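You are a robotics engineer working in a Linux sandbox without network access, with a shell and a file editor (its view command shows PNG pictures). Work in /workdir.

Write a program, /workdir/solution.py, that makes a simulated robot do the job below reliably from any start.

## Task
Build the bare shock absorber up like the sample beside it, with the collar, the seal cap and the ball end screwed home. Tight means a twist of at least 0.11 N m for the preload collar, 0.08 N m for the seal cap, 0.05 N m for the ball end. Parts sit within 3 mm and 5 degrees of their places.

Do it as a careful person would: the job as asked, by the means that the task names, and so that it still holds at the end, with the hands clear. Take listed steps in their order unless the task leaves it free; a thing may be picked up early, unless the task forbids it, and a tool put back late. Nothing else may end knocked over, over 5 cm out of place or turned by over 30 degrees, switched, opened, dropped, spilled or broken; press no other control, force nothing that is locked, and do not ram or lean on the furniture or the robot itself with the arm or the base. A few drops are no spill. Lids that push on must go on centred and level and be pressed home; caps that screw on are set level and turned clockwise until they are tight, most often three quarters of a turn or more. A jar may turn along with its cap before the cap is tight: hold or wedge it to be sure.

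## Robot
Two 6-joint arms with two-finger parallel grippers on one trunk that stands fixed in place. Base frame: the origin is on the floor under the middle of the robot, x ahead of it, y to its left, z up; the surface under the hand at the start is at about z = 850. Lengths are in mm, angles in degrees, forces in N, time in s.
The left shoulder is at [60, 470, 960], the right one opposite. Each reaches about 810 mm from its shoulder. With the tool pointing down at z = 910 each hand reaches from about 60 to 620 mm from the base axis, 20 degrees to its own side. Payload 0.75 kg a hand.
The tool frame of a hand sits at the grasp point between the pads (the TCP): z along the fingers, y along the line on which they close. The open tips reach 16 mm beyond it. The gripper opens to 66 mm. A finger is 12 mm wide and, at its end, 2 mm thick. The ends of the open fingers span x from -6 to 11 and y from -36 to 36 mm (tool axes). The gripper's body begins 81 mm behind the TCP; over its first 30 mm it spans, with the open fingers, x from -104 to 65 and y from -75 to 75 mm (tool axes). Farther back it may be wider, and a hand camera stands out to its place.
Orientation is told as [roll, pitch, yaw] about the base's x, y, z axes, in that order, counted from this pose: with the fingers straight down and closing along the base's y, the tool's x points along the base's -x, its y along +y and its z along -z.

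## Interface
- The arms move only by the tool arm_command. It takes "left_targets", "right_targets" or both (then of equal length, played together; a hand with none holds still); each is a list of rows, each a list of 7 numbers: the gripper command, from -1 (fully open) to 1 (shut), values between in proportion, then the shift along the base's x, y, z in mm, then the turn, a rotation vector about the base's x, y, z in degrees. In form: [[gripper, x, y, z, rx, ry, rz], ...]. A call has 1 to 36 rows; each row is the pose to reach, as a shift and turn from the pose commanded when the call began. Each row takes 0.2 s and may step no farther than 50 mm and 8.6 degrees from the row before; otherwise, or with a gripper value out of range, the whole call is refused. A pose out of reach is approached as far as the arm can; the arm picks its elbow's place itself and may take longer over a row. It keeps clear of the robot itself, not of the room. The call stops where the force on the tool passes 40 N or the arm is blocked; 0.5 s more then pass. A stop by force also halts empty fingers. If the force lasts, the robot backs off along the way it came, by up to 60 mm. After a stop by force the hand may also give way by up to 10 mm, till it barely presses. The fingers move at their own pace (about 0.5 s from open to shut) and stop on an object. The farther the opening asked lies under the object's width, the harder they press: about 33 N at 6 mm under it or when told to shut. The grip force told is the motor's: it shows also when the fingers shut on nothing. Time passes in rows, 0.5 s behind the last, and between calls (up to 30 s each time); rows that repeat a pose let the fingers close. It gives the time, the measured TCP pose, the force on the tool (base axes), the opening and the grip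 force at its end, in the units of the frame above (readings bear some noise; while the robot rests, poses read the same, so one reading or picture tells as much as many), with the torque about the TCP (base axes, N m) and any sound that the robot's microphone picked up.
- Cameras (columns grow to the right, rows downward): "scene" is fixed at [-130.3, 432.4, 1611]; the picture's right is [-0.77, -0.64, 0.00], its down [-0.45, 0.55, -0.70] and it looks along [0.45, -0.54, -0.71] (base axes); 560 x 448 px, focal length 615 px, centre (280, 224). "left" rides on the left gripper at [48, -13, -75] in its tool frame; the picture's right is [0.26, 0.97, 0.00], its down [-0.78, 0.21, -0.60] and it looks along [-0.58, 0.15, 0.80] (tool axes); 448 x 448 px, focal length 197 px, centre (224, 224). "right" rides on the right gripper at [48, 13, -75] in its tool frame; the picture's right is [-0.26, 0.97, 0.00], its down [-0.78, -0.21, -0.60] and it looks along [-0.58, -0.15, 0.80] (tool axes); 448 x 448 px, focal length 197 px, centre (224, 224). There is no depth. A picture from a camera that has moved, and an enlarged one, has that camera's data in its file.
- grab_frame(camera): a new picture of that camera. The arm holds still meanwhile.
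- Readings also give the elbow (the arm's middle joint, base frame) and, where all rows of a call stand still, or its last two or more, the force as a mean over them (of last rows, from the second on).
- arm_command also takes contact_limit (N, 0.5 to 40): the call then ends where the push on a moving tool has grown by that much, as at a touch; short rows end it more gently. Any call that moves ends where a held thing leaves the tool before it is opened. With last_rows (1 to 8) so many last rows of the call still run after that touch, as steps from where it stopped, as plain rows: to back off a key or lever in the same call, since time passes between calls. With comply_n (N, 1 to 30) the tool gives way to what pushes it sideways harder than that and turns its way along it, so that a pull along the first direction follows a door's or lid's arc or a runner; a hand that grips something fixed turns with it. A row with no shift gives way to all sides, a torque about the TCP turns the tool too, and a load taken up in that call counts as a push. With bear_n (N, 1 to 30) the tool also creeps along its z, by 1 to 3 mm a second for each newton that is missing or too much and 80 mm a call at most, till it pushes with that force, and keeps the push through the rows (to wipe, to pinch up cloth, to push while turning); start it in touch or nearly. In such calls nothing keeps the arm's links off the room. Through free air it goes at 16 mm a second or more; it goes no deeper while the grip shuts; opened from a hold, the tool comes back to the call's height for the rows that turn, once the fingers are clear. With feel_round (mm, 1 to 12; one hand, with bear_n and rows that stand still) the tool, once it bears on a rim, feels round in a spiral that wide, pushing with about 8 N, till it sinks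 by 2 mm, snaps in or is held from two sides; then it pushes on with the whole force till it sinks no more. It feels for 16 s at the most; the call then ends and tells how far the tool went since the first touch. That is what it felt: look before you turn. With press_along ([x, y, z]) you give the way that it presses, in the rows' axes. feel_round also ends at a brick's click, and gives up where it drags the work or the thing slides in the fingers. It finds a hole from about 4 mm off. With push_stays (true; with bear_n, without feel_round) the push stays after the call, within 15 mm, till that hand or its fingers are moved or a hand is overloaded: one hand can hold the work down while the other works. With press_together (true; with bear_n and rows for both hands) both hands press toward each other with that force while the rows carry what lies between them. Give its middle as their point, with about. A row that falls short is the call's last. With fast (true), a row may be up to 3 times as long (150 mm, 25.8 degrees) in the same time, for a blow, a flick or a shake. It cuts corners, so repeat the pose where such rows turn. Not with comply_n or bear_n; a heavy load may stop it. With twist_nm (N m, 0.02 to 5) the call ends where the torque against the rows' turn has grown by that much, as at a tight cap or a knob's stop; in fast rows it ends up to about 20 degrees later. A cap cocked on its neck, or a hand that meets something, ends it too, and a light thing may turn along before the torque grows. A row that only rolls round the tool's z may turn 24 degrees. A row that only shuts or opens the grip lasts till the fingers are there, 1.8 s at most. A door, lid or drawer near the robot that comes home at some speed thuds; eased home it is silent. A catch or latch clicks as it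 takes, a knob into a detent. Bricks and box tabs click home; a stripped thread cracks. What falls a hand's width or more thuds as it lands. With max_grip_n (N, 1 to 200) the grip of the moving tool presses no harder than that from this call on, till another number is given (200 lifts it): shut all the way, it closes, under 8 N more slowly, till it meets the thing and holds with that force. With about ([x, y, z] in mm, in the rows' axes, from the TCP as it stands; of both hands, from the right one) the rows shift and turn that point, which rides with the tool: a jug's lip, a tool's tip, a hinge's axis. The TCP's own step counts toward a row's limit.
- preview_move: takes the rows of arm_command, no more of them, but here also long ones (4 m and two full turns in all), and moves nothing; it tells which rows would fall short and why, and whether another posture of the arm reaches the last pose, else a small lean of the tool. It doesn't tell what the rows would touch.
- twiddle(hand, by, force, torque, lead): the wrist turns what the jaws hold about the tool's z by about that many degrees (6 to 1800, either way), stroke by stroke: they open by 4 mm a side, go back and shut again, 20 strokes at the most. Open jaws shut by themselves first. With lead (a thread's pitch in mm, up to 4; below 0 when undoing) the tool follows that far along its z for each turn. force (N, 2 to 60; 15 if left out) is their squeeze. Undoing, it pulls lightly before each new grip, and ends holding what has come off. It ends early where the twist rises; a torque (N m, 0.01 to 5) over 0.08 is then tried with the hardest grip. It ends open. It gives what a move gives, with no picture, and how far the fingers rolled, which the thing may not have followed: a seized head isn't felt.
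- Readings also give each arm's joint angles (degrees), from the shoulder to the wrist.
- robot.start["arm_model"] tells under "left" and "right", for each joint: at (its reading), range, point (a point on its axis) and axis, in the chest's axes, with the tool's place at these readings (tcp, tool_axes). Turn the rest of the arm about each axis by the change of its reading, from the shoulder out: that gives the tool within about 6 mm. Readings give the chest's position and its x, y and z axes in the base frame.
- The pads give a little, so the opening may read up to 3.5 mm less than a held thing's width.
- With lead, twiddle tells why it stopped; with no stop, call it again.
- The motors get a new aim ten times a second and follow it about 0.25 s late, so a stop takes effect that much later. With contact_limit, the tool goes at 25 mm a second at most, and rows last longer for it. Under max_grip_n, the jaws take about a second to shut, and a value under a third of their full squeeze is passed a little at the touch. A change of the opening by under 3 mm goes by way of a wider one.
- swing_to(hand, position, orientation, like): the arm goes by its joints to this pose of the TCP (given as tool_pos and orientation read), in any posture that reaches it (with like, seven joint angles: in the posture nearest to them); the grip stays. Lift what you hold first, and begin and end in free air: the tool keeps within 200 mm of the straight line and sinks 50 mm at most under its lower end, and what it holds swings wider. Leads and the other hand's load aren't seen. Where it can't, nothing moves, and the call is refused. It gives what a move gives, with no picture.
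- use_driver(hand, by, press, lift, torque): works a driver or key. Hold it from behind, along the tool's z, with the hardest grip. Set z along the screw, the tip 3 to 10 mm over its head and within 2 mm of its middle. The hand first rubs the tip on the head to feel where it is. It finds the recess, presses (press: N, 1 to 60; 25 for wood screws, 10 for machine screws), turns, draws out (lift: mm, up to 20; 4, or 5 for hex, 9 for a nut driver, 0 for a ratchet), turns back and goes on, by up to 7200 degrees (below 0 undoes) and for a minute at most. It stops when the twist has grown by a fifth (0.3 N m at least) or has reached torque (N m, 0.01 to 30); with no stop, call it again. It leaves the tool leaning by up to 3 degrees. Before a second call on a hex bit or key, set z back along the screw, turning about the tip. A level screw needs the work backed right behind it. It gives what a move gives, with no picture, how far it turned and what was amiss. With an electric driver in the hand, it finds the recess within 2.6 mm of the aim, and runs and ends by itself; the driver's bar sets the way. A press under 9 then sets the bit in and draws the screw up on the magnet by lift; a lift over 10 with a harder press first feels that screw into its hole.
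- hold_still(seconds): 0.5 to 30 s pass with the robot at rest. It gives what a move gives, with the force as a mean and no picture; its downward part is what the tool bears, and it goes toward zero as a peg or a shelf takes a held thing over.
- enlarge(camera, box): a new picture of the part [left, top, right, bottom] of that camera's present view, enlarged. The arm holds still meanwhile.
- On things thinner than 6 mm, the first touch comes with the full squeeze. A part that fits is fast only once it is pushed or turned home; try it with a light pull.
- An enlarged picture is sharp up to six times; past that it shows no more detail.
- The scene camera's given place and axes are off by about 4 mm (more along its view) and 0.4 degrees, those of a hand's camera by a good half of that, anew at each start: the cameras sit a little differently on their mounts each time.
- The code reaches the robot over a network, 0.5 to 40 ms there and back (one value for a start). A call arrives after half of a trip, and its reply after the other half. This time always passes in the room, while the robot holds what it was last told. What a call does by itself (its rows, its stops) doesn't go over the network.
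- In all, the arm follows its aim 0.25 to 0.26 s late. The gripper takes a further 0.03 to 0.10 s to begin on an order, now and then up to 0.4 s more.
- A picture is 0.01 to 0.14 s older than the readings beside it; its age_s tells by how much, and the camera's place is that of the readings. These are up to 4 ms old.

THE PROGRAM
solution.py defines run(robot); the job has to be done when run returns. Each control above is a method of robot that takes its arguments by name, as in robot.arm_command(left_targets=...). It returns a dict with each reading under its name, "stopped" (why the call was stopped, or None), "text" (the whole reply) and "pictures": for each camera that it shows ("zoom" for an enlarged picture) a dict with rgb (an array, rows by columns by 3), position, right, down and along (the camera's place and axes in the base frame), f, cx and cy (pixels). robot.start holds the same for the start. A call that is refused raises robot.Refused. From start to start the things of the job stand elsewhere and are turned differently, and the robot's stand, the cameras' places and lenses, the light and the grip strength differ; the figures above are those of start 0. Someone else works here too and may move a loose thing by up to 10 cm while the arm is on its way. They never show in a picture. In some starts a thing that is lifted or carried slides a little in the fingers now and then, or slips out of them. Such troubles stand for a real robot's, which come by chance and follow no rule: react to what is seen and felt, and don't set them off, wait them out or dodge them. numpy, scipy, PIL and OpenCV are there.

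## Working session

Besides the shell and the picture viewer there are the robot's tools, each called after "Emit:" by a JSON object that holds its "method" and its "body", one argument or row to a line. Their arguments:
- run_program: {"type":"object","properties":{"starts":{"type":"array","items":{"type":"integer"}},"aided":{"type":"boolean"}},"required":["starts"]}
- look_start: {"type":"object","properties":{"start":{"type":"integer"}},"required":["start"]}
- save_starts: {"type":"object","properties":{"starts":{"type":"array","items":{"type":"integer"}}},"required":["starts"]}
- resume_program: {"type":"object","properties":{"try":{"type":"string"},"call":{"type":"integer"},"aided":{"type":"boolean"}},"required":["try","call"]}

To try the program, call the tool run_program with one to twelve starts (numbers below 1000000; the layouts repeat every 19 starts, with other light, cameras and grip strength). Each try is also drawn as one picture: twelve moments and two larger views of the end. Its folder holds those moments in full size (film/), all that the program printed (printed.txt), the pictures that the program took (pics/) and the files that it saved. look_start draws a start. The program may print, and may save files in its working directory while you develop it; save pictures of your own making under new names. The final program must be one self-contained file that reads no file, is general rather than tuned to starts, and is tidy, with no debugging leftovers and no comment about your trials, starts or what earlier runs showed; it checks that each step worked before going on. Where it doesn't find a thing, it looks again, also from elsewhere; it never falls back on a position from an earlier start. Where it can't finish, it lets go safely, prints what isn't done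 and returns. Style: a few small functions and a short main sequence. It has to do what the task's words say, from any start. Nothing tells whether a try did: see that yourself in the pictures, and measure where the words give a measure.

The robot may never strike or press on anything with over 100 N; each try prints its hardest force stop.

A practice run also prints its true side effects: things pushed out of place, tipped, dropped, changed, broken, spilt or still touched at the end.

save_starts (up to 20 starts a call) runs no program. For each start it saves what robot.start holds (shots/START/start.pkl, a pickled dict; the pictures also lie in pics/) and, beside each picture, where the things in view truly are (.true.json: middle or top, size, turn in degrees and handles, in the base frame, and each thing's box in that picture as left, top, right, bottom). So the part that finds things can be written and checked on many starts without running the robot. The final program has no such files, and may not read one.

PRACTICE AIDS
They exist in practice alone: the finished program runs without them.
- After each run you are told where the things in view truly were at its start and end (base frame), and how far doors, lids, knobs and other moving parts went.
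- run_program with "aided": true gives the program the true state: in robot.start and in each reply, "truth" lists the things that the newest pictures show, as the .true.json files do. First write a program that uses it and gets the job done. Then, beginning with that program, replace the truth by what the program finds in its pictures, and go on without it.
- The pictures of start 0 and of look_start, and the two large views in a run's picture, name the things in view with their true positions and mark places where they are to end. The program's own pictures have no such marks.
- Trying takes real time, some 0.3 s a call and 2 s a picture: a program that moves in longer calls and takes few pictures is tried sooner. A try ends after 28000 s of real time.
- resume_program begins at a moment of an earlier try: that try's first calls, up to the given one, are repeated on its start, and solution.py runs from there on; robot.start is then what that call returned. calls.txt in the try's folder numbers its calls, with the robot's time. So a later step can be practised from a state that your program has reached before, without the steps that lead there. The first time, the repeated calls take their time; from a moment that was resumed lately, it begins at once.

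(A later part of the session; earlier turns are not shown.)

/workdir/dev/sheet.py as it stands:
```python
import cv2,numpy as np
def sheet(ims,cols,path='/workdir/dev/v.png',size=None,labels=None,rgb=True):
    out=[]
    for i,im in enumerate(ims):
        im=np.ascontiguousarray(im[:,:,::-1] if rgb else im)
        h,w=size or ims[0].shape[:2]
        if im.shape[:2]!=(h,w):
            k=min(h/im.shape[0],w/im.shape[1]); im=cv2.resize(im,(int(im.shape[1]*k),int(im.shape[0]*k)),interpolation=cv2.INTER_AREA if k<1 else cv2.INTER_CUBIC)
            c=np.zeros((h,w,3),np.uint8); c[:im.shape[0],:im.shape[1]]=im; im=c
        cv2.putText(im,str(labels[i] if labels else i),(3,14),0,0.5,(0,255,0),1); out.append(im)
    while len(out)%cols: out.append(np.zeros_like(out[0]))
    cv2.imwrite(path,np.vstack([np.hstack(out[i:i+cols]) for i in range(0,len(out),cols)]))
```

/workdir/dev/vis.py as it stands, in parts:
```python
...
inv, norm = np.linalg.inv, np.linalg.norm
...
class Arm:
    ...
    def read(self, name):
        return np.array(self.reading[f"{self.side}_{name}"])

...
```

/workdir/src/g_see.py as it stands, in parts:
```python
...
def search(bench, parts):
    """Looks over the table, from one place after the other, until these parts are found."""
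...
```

```bash
cd /workdir; cut -c1-210 runs/015_start110/log.txt | head -90
```

```text
   3.4    likely stand [(0.31, [328.0, -270.0]), (0.44, [328.0, -270.0])]
   3.4  [1] scene share 0.87 off [ 1.71  1.54 -5.78  0.12 -0.22 -0.1 ] doubt [5.  5.  2.  0.7 0.7 3. ]
   3.4 STAND [ 329.21 -268.46  850.      0.      0.     -0.1 ]
  16.1  [2] fingers share 0.88 off [ 1.31 -1.96 -3.6   0.02 -0.   -0.03] doubt [2.5  2.5  2.5  0.05 0.05 0.05]
  16.1  [3] stand share 0.82 off [ 0.28  3.88 -4.15  0.69 -1.66  1.49] doubt [18.  18.  18.   3.6  3.6  3.6]
  20.0  [4] stand share 0.89 off [-0.45 -0.69  0.47 -0.06  0.16 -0.1 ] doubt [4.  4.  4.  0.8 0.8 0.8]
  25.6  [5] stand share 0.86 off [ 0.37  0.38  0.41 -0.1  -0.1  -0.04] doubt [4.  4.  4.  0.8 0.8 0.8]
  25.6 cal right [-0.4  -0.14 -0.22  0.59  1.91  1.12  9.05  2.83  1.59  0.13  0.08 -0.04 -0.1   0.1   0.02]
  29.9 SCAN right [ 339. -328.  850.]
  29.9    likely preload collar [(0.21, [388.0, -330.0])]
  29.9  [6] far preload collar share 0.75 off [ 0.3   0.24  0.09  0.02 -0.01  0.  ] doubt [2.  2.  0.4 0.2 0.2 0.1]
  29.9     colour 0.94 ok [ 388.4  -330.24  850.09] spin 0 true [385.0, -333.0, 854.0] yaw 157.0 tilt 0 age 0
  29.9    likely spacer ring [(0.37, [404.0, -172.0]), (0.63, [389.0, -326.0])]
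  29.9  [7] far spacer ring share 0.43 off [ 0.26 -0.55 -0.    0.02  0.   -0.  ] doubt [2.  2.  0.4 0.2 0.2 0.1]
  29.9     colour 0.19 NO [ 404.37 -173.03  850.  ] spin -0 true [251.0, -198.0, 854.0] yaw 88.0 tilt 0 age 0
  29.9    likely seal cap [(0.34, [331.0, -349.0]), (0.49, [399.0, -173.0])]
  29.9  [8] far seal cap share 0.77 off [-0.49 -0.12  0.04 -0.01  0.   -0.  ] doubt [2.  2.  0.4 0.2 0.2 0.1]
  29.9     colour 1.00 ok [ 330.61 -349.6   850.04] spin -0 true [327.0, -352.0, 856.0] yaw 68.0 tilt 0 age 0
  29.9    likely spring cup [(0.21, [394.0, -247.0]), (0.87, [386.0, -334.0])]
  29.9  [9] far spring cup share 0.78 off [-1.21 -0.31 -0.2  -0.   -0.01 -0.  ] doubt [2.  2.  0.4 0.2 0.2 0.1]
  29.9     colour 1.00 ok [ 392.9  -247.79  849.8 ] spin -0 true [390.0, -250.0, 856.0] yaw 83.0 tilt 0 age 0
  29.9    likely ball end [(0.52, [256.0, -322.0]), (0.59, [256.0, -322.0])]
  29.9  [10] far ball end share 0.62 off [ 0.11  1.53 -0.05  0.11 -0.04 -5.95] doubt [ 2.   2.   0.4  0.2  0.2 10. ]
  29.9     colour 0.83 ok [ 254.58 -322.64  849.95] spin 94 true [252.0, -325.0, 864.0] yaw -86.0 tilt 0 age 0
  29.9 cal right [-0.4  -0.14 -0.22  0.59  1.91  1.12  9.05  2.83  1.59  0.13  0.08 -0.04 -0.1   0.1   0.02]
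  38.5 SCAN right [ 339. -118.  850.]
  38.5    likely spacer ring [(0.24, [255.0, -196.0]), (0.55, [420.0, -185.0])]
  38.5  [11] far spacer ring share 0.91 off [ 0.08 -0.44 -0.08 -0.04  0.03 -0.  ] doubt [2.  2.  0.4 0.2 0.2 0.1]
  38.5     colour 1.00 ok [ 255.54 -196.92  849.92] spin -0 true [251.0, -198.0, 854.0] yaw 88.0 tilt 0 age 0
  38.5    likely bump stop [(0.34, [302.0, -101.0])]
  38.5  [12] far bump stop share 0.85 off [ 0.39  0.06 -0.01  0.   -0.04 -0.  ] doubt [2.  2.  0.4 0.2 0.2 0.1]
  38.5     colour 1.00 ok [ 302.85 -101.42  849.99] spin -0 true [298.0, -103.0, 855.0] yaw 63.0 tilt 0 age 0
  38.5    likely shock spring [(0.43, [401.0, -176.0]), (0.45, [402.0, -178.0])]
  38.5  [13] far shock spring share 0.41 off [-0.26  0.65  0.13 -0.03  0.08  2.85] doubt [ 2.    2.    0.4   0.2   0.2  11.25]
  38.5     colour 0.69 NO [ 401.18 -177.12  850.13] spin 138 true [397.0, -178.0, 882.0] yaw -12.0 tilt 0 age 0
  38.5  [14] far shock spring share 0.40 off [ 0.95 -1.01  0.02  0.    0.04 -0.91] doubt [ 2.    2.    0.4   0.2   0.2  11.25]
  38.5     colour 0.69 NO [ 401.5  -177.47  850.02] spin 179 true [397.0, -178.0, 882.0] yaw -12.0 tilt 0 age 0
  38.5 cal right [-0.4  -0.14 -0.22  0.59  1.91  1.12  9.05  2.83  1.59  0.13  0.08 -0.04 -0.1   0.1   0.02]
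  46.0 SCAN right [ 339. -528.  850.]
  55.0  [15] fingers share 0.97 off [-0.16 -1.13 -6.77 -0.01 -0.    0.02] doubt [2.5  2.5  2.5  0.05 0.05 0.05]
  55.0  [16] stand share 0.73 off [-9.73 -6.14 -0.97 -0.4   0.1  -1.42] doubt [18.  18.  18.   3.6  3.6  3.6]
  58.9  [17] stand share 0.80 off [ 2.22 -0.49  0.77 -0.19 -0.14  0.2 ] doubt [4.  4.  4.  0.8 0.8 0.8]
  64.5  [18] stand share 0.81 off [-0.13  0.38 -0.08 -0.04  0.02 -0.07] doubt [4.  4.  4.  0.8 0.8 0.8]
  64.5 cal left [ 0.35 -0.03 -0.2  -1.29  0.71  1.73  4.97  2.49  1.49  0.02 -0.19 -0.07  0.2  -0.   -0.03]
  68.4 SCAN left [340.  62. 850.]
  68.4 cal right [-0.4  -0.14 -0.22  0.59  1.91  1.12  9.05  2.83  1.59  0.13  0.08 -0.04 -0.1   0.1   0.02]
  78.3 SCAN right [ 259. -228.  850.]
  78.3 cal right [-0.4  -0.14 -0.22  0.59  1.91  1.12  9.05  2.83  1.59  0.13  0.08 -0.04 -0.1   0.1   0.02]
  82.6 SCAN right [ 259. -408.  850.]
  82.6 cal right [-0.4  -0.14 -0.22  0.59  1.91  1.12  9.05  2.83  1.59  0.13  0.08 -0.04 -0.1   0.1   0.02]
  88.6 SCAN right [260. -48. 850.]
  88.6 cal right [-0.4  -0.14 -0.22  0.59  1.91  1.12  9.05  2.83  1.59  0.13  0.08 -0.04 -0.1   0.1   0.02]
  95.3 SCAN right [ 259. -588.  850.]
  95.3    likely shock spring [(1.1, [383.0, -673.0])]
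  95.3 cal left [ 0.35 -0.03 -0.2  -1.29  0.71  1.73  4.97  2.49  1.49  0.02 -0.19 -0.07  0.2  -0.   -0.03]
 103.5 SCAN left [260. 132. 850.]
 103.5 cal right [-0.4  -0.14 -0.22  0.59  1.91  1.12  9.05  2.83  1.59  0.13  0.08 -0.04 -0.1   0.1   0.02]
 112.6 SCAN right [ 429. -229.  850.]
 112.6    likely shock spring [(0.37, [401.0, -177.0]), (0.41, [401.0, -177.0])]
 112.6  [19] far shock spring share 0.37 off [-0.17  0.53  0.04  0.09  0.   -0.61] doubt [ 2.    2.    0.4   0.2   0.2  11.25]
 112.6     colour 1.00 NO [ 400.78 -176.38  850.04] spin 44 true [397.0, -178.0, 882.0] yaw -12.0 tilt 0 age 0
 112.6  [20] far shock spring share 0.45 off [-0.27 -0.44  0.11 -0.13 -0.1   0.21] doubt [ 2.    2.    0.4   0.2   0.2  11.25]
 112.6     colour 1.00 NO [ 400.78 -176.75  850.11] spin -45 true [397.0, -178.0, 882.0] yaw -12.0 tilt 0 age 0
 112.6 cal right [-0.4  -0.14 -0.22  0.59  1.91  1.12  9.05  2.83  1.59  0.13  0.08 -0.04 -0.1   0.1   0.02]
 118.1 SCAN right [ 429. -409.  850.]
 118.1 cal right [-0.4  -0.14 -0.22  0.59  1.91  1.12  9.05  2.83  1.59  0.13  0.08 -0.04 -0.1   0.1   0.02]
 123.3 SCAN right [430. -49. 850.]
 123.3    likely shock spring [(0.42, [403.0, -177.0]), (0.48, [403.0, -176.0])]
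 123.3  [21] far shock spring share 0.38 off [-0.08  0.51  0.1  -0.    0.01  1.67] doubt [ 2.    2.    0.4   0.2   0.2  11.25]
 123.3     colour 0.72 NO [ 402.66 -177.14  850.1 ] spin -178 true [397.0, -178.0, 882.0] yaw -12.0 tilt 0 age 0
 123.3  [22] far shock spring share 0.60 off [-0.99 -1.44  0.5   0.04 -0.03 -2.22] doubt [ 2.    2.    0.4   0.2   0.2  11.25]
 123.3     colour 1.00 ok [ 402.89 -177.35  850.5 ] spin 43 true [397.0, -178.0, 882.0] yaw -12.0 tilt 0 age 0
 123.3 TAKE preload collar call 59
 123.3 GRASP preload collar right yaw 170 lean 8 direct True
 123.3 cal right [-0.4  -0.14 -0.22  0.59  1.91  1.12  9.05  2.83  1.59  0.13  0.08 -0.04 -0.1   0.1   0.02]
 134.3 SCAN right [ 388. -330.  850.]
 134.3    likely preload collar [(0.19, [387.0, -331.0])]
 134.3  [23] far preload collar share 0.60 off [ 0.37  0.07  0.08 -0.01 -0.02  0.  ] doubt [2.  2.  0.4 0.2 0.2 0.1]
 134.3     colour 1.00 ok [ 387.78 -331.17  850.08] spin 0 true [385.0, -333.0, 854.0] yaw 157.0 tilt 0 age 0
 134.3    likely seal cap [(0.45, [330.0, -350.0]), (0.65, [399.0, -179.0])]
 134.3  [24] far seal cap share 0.78 off [-0.33  0.01  0.04 -0.01  0.02  0.  ] doubt [2.  2.  0.4 0.2 0.2 0.1]
 134.3     colour 0.88 ok [ 330.07 -350.23  850.04] spin 0 true [327.0, -352.0, 856.0] yaw 68.0 tilt 0 age 0
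 134.3    likely spring cup [(0.24, [394.0, -248.0]), (0.69, [386.0, -335.0])]
 134.3  [25] far spring cup share 0.89 off [-0.48  0.05  0.12  0.04  0.04 -0.  ] doubt [2.  2.  0.4 0.2 0.2 0.1]
 134.3     colour 1.00 ok [ 393.93 -248.19  850.12] spin -0 true [390.0, -250.0, 856.0] yaw 83.0 tilt 0 age 0
 134.3    likely ball end [(0.53, [361.0, -182.0]), (0.62, [361.0, -178.0])]
 134.3  [26] far ball end share 0.00 off [ 0.  0.  0. -0. -0. -0.] doubt [ 2.   2.   0.4  0.2  0.2 10. ]
 134.3     colour 1.00 NO [ 361.4  -182.24  850.  ] spin 100 true [252.0, -325.0, 864.0] yaw -86.0 tilt 0 age 0
 134.3    likely spacer ring [(0.85, [472.0, -352.0]), (0.87, [296.0, -240.0])]
 141.2  [27] table preload collar share 0.60 off [ 1.11 -0.22  0.31 -0.01  0.04 -0.  ] doubt [3.  3.  0.4 0.2 0.2 0.1]
```

```bash
cd /workdir && for s in 96 100 102 110; do echo == $s; grep -A1 -E "share" runs/015_start$s/log.txt | grep -E "share" | awk '{t=""; for(i=3;$i!="share";i++) t=t" "$i; a[t]=a[t]" "$2$(i+1)} END{for(k in a) print k":"a[k]}' | cut -c1-330; done; grep -E -A14 "PUT ON" runs/015_start110/log.txt | cut -c1-200 | head -40
```

```text
== 96
 table preload collar: [70]0.67
 stand: [3]0.95 [4]0.94 [5]0.92 [16]0.89 [17]0.88 [18]0.88 [25]0.93 [31]0.94 [37]0.92 [43]0.93 [49]0.93 [53]0.93 [59]0.93 [64]0.93 [71]0.94 [75]0.87
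 far shock spring: [10]0.57 [11]0.44 [19]0.45 [20]0.54 [21]0.53 [22]0.58
 scene: [1]0.75
 fingers: [2]0.92 [15]0.98
 far ball end: [12]0.79 [24]0.35 [28]0.33 [29]0.39 [34]0.34 [35]0.31 [40]0.29 [41]0.16 [46]0.26 [47]0.38 [56]0.30 [57]0.41 [62]0.65 [67]0.19
 far seal cap: [8]0.38 [13]0.71
 far spacer ring: [7]0.91
 far bump stop: [9]0.76
 far spring cup: [14]0.96 [68]0.27
 mounted preload collar: [26]0.29 [32]0.27 [38]0.38 [44]0.34 [50]0.30 [54]0.27 [60]0.30 [65]0.29 [76]0.51
 far preload collar: [6]0.89 [23]0.42 [27]0.86 [30]0.47 [33]0.86 [36]0.48 [39]0.88 [42]0.49 [45]0.87 [48]0.41 [51]0.85 [52]0.43 [55]0.87 [58]0.47 [61]0.88 [63]0.44 [66]0.88 [69]0.61
 held preload collar: [72]0.57 [73]0.73 [74]0.69
== 100
 table preload collar: [24]0.57 [43]0.66
 stand: [3]0.93 [4]0.90 [5]0.91 [14]0.83 [15]0.90 [16]0.89 [27]0.84 [32]0.86 [37]0.85 [44]0.84 [47]0.79
 far shock spring: [10]0.62
 scene: [1]0.81
 fingers: [2]0.89 [13]0.82
 far ball end: [12]0.82 [22]0.27 [23]0.42 [25]0.30 [26]0.35 [30]0.23 [31]0.28 [35]0.41 [36]0.32 [40]0.22 [41]0.38
 far seal cap: [8]0.32 [9]0.40 [18]0.86
 far spacer ring: [7]0.48 [17]0.79
 far bump stop: [19]0.82
 far spring cup: [11]0.50 [20]0.80
 mounted preload collar: [28]0.23 [33]0.28 [38]0.29 [48]0.49
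 far preload collar: [6]0.94 [21]0.63 [29]0.92 [34]0.95 [39]0.92 [42]0.61
 held preload collar: [45]0.67 [46]0.69
== 102
 stand: [3]0.89 [4]0.88 [5]0.85 [19]0.89 [20]0.89 [21]0.86 [31]0.90 [38]0.90 [46]0.92 [54]0.91 [62]0.89 [70]0.90 [77]0.90 [85]0.89 [92]0.91 [99]0.91
 far shock spring: [10]0.47 [11]0.57 [22]0.55 [23]0.49 [24]0.45 [25]0.45
 scene: [1]0.78
 fingers: [2]0.90 [18]0.99
 far ball end: [12]0.27 [13]0.38 [17]0.69 [29]0.57 [30]0.59 [35]0.35 [36]0.31 [43]0.25 [44]0.37 [51]0.27 [52]0.29 [59]0.23 [60]0.33 [67]0.34 [68]0.28 [74]0.38 [75]0.26 [82]0.30 [83]0.29 [89]0.28 [90]0.29 [96]0.37 [97]0.22
 far seal cap: [8]0.41 [15]0.77 [28]0.78 [34]0.69 [42]0.76 [50]0.80 [58]0.79 [66]0.81 [73]0.80 [81]0.85 [88]0.72 [95]0.66
 far spacer ring: [7]0.41 [14]0.96
 far bump stop: [9]0.99 [27]0.73 [41]0.82 [49]0.77 [57]0.87 [65]0.80 [80]0.73
 far spring cup: [16]0.89
 mounted preload collar: [32]0.25 [39]0.29 [47]0.27 [55]0.32 [63]0.25 [71]0.30 [78]0.28 [86]0.27 [93]0.28 [100]0.26
 far preload collar: [6]0.81 [26]0.57 [33]0.80 [37]0.51 [40]0.77 [45]0.60 [48]0.78 [53]0.57 [56]0.82 [61]0.53 [64]0.80 [69]0.59 [72]0.82 [76]0.54 [79]0.79 [84]0.52 [87]0.82 [91]0.46 [94]0.79 [98]0.49 [101]0.80
== 110
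 table preload collar: [27]0.60
 stand: [3]0.82 [4]0.89 [5]0.86 [16]0.73 [17]0.80 [18]0.81 [28]0.96 [32]0.86
 far shock spring: [13]0.41 [14]0.40 [19]0.37 [20]0.45 [21]0.38 [22]0.60
 scene: [1]0.87
 fingers: [2]0.88 [15]0.97
 far ball end: [10]0.62 [26]0.00
 far seal cap: [8]0.77 [24]0.78
 far spacer ring: [7]0.43 [11]0.91
 far bump stop: [12]0.85
 far spring cup: [9]0.78 [25]0.89
 mounted preload collar: [33]0.59
 far preload collar: [6]0.75 [23]0.60
 held preload collar: [29]0.59 [30]0.72 [31]0.71
 149.6 PUT ON preload collar call 75
 155.4  [28] stand share 0.96 off [-0.49  0.13 -0.06  0.05  0.11  0.13] doubt [4.  4.  4.  0.8 0.8 0.8]
 155.4  [29] held preload collar share 0.59 off [-0.5   0.29  0.31  0.03  0.23  0.  ] doubt [1.  0.7 0.4 0.2 0.6 0.1]
 155.4     colour 0.88 NO [ 328.66 -270.23 1020.83] spin -110 true [324.0, -272.0, 1025.0] yaw 47.0 tilt 1 age 0
 155.4  [30] held preload collar share 0.72 off [ 0.01 -0.02  1.6  -0.49 -0.51 -0.  ] doubt [3.  1.  3.  1.5 6.  0.1]
 155.4     colour 0.81 ok [ 328.21 -270.59 1022.12] spin -110 true [324.0, -272.0, 1025.0] yaw 47.0 tilt 1 age 0
 155.4     grip [ 1.6   0.02 18.12] [  5.96  -0.35 -56.99] r tips [ -0.19  -0.76 171.94] tilt 7.4 F [-4. -6. -3.] w 28.0 g 28.2 part [ -0.99  -2.13 172.12]
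 159.3  [31] held preload collar share 0.71 off [ 0.02  0.03  0.01 -0.05  0.19  0.  ] doubt [1.  0.7 0.4 0.2 0.6 0.1]
 159.3     colour 0.88 ok [ 328.48 -268.24  934.95] spin -110 true [324.0, -269.0, 938.0] yaw 46.0 tilt 0 age 0
 159.3     grip [ 1.62 -0.01 18.11] [  6.13  -0.43 -56.97] r tips [ 0.06  1.63 84.78] tilt 6.2 F [1. 1. 3.] w 28.0 g 28.4 part [-0.72  0.23 84.95]
 166.2   settled [-0.18 -0.49  0.75]
 168.6   touch to 66.6 r tips [ 1.09  1.18 65.29] tilt 6.6 F [0. 0. 4.] w 28.0 g 27.9 part [ 0.31 -0.22 65.47]
 170.2   touch to 41.8 r tips [ 1.69  0.93 44.72] tilt 6.4 F [ 1. -0. 17.] w 28.0 g 27.8 part [ 0.9  -0.47 44.89]
 171.9   touch to 35.8 r tips [ 2.33  1.29 44.67] tilt 6.0 F [-2. -2. 28.] w 28.0 g 28.2 part [ 1.54 -0.12 44.83]
 173.9   open 38 r tips [ 1.67  1.29 44.98] tilt 6.1 F [ 0.  1. -0.] w 38.0 g 0.0 part [ 0.88 -0.12 45.14]
```

```bash
cd /workdir && python3 - <<'EOF'
import sys,cv2; sys.path.insert(0,'dev')
from sheet import sheet
it=[(96,23),(96,27),(96,70),(96,72),(96,76),(110,13),(110,33),(102,26),(102,29)]
sheet([cv2.imread(f'runs/015_start{s}/t{n:03d}.jpg') for s,n in it],3,path='dev/v.png',size=(448,448),labels=[str(i) for i in it],rgb=False)
EOF
```

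```text
(no output)
```

View /workdir/dev/v.png

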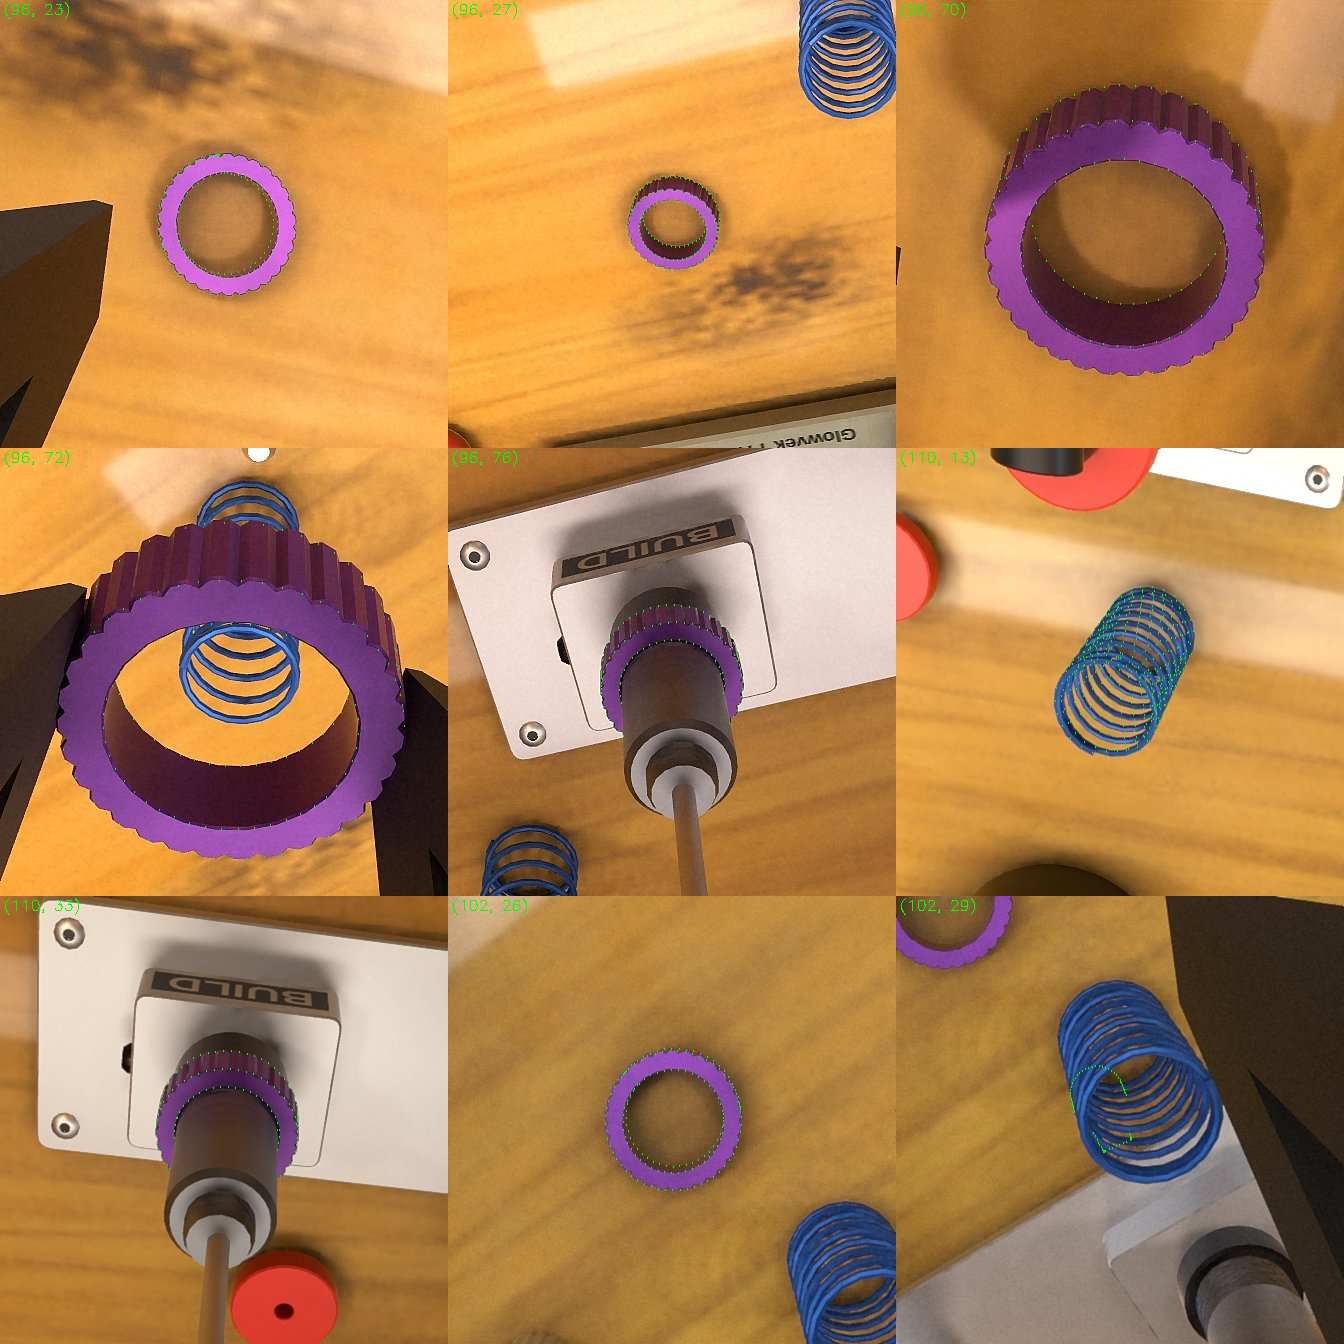

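```bash
cd /workdir && cat > dev/accept.py <<'EOF'
import sys,glob,re,numpy as np,collections
# share / colour of true and false sightings, from logs
res=collections.defaultdict(list)
for f in sum((glob.glob(f'/workdir/runs/{p}/log.txt') for p in sys.argv[1:]),[]):
    L=open(f).read().split('\n'); off=None
    for a,b in zip(L,L[1:]):
        if 'STAND' in a:
            S=np.array(re.findall(r'[-\d.]+',a.split('STAND')[1]),float)[:2]
            off=S-np.array([min((325,375,425),key=lambda x:abs(x-S[0])),min((130,80,30,-20,-120,-270),key=lambda y:abs(y-S[1]))])
        m=re.search(r'\[(\d+)\] (\w+) ([a-z ]+) share ([\d.]+)',a); n=re.search(r'colour ([\d.]+) (\w+) \[([^\]]*)\] spin (\S+) true \[([^\]]*)\]',b)
        if m and n:
            X=np.array(n[3].split(),float); T=np.array(n[5].split(','),float); d=np.linalg.norm(X[:2]-off-T[:2])
            res[m[3],m[2],bool(d<7)].append((float(m[4]),float(n[1]),f.split('start')[1].split('/')[0]+':'+m[1]))
for k in sorted(res):
    v=sorted(res[k],reverse=not k[2]); c=sorted(res[k],key=lambda t:t[1])
    print(k,len(v),' '.join('%.2f/%.2f(%s)'%t for t in v[:5]),'| low colour %.2f/%.2f(%s)'%c[0] if k[2] else '')
EOF
python3 dev/accept.py '015*'
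```

```text
('ball end', 'far', False) 46 0.65/1.00(96:62) 0.59/0.92(102:30) 0.57/1.00(102:29) 0.42/0.92(100:23) 0.41/0.67(100:35) 
('ball end', 'far', True) 4 0.62/0.83(110:10) 0.69/0.92(102:17) 0.79/1.00(96:12) 0.82/0.83(100:12) | low colour 0.62/0.83(110:10)
('bump stop', 'far', True) 10 0.73/1.00(102:27) 0.73/1.00(102:80) 0.76/0.94(96:9) 0.77/1.00(102:49) 0.80/1.00(102:65) | low colour 0.76/0.94(96:9)
('preload collar', 'far', True) 47 0.41/1.00(96:48) 0.42/1.00(96:23) 0.43/1.00(96:52) 0.44/1.00(96:63) 0.46/0.88(102:91) | low colour 0.63/0.31(100:21)
('preload collar', 'held', True) 8 0.57/0.94(96:72) 0.59/0.88(110:29) 0.67/1.00(100:45) 0.69/0.88(96:74) 0.69/1.00(100:46) | low colour 0.72/0.81(110:30)
('preload collar', 'mounted', False) 21 0.38/0.00(96:38) 0.34/0.00(96:44) 0.32/0.00(102:55) 0.30/0.00(96:60) 0.30/0.00(96:50) 
('preload collar', 'mounted', True) 3 0.49/0.62(100:48) 0.51/0.62(96:76) 0.59/0.62(110:33) | low colour 0.51/0.62(96:76)
('preload collar', 'table', True) 4 0.57/0.81(100:24) 0.60/0.88(110:27) 0.66/0.81(100:43) 0.67/0.88(96:70) | low colour 0.57/0.81(100:24)
('seal cap', 'far', False) 4 0.41/0.25(102:8) 0.40/0.12(100:9) 0.38/0.19(96:8) 0.32/0.00(100:8) 
('seal cap', 'far', True) 15 0.66/0.94(102:95) 0.69/0.94(102:34) 0.71/1.00(96:13) 0.72/0.94(102:88) 0.76/1.00(102:42) | low colour 0.78/0.88(110:24)
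('shock spring', 'far', True) 19 0.37/1.00(110:19) 0.38/0.72(110:21) 0.40/0.69(110:14) 0.41/0.69(110:13) 0.44/0.97(96:11) | low colour 0.45/0.66(96:19)
('spacer ring', 'far', False) 3 0.48/0.25(100:7) 0.43/0.19(110:7) 0.41/0.25(102:7) 
('spacer ring', 'far', True) 4 0.79/0.88(100:17) 0.91/0.62(96:7) 0.91/1.00(110:11) 0.96/0.94(102:14) | low colour 0.91/0.62(96:7)
('spring cup', 'far', False) 2 0.50/0.50(100:11) 0.27/0.69(96:68) 
('spring cup', 'far', True) 5 0.78/1.00(110:9) 0.80/1.00(100:20) 0.89/0.81(102:16) 0.89/1.00(110:25) 0.96/1.00(96:14) | low colour 0.89/0.81(102:16)
```

```bash
cd /workdir && python3 - <<'EOF'
import sys,cv2; sys.path.insert(0,'dev')
from sheet import sheet
it=[(96,62),(102,30),(100,23),(110,10),(102,17),(96,12),(100,21),(100,11),(110,19)]
sheet([cv2.imread(f'runs/015_start{s}/t{n:03d}.jpg') for s,n in it],3,path='dev/v.png',size=(448,448),labels=[str(i) for i in it],rgb=False)
EOF
```

```text
(no output)
```

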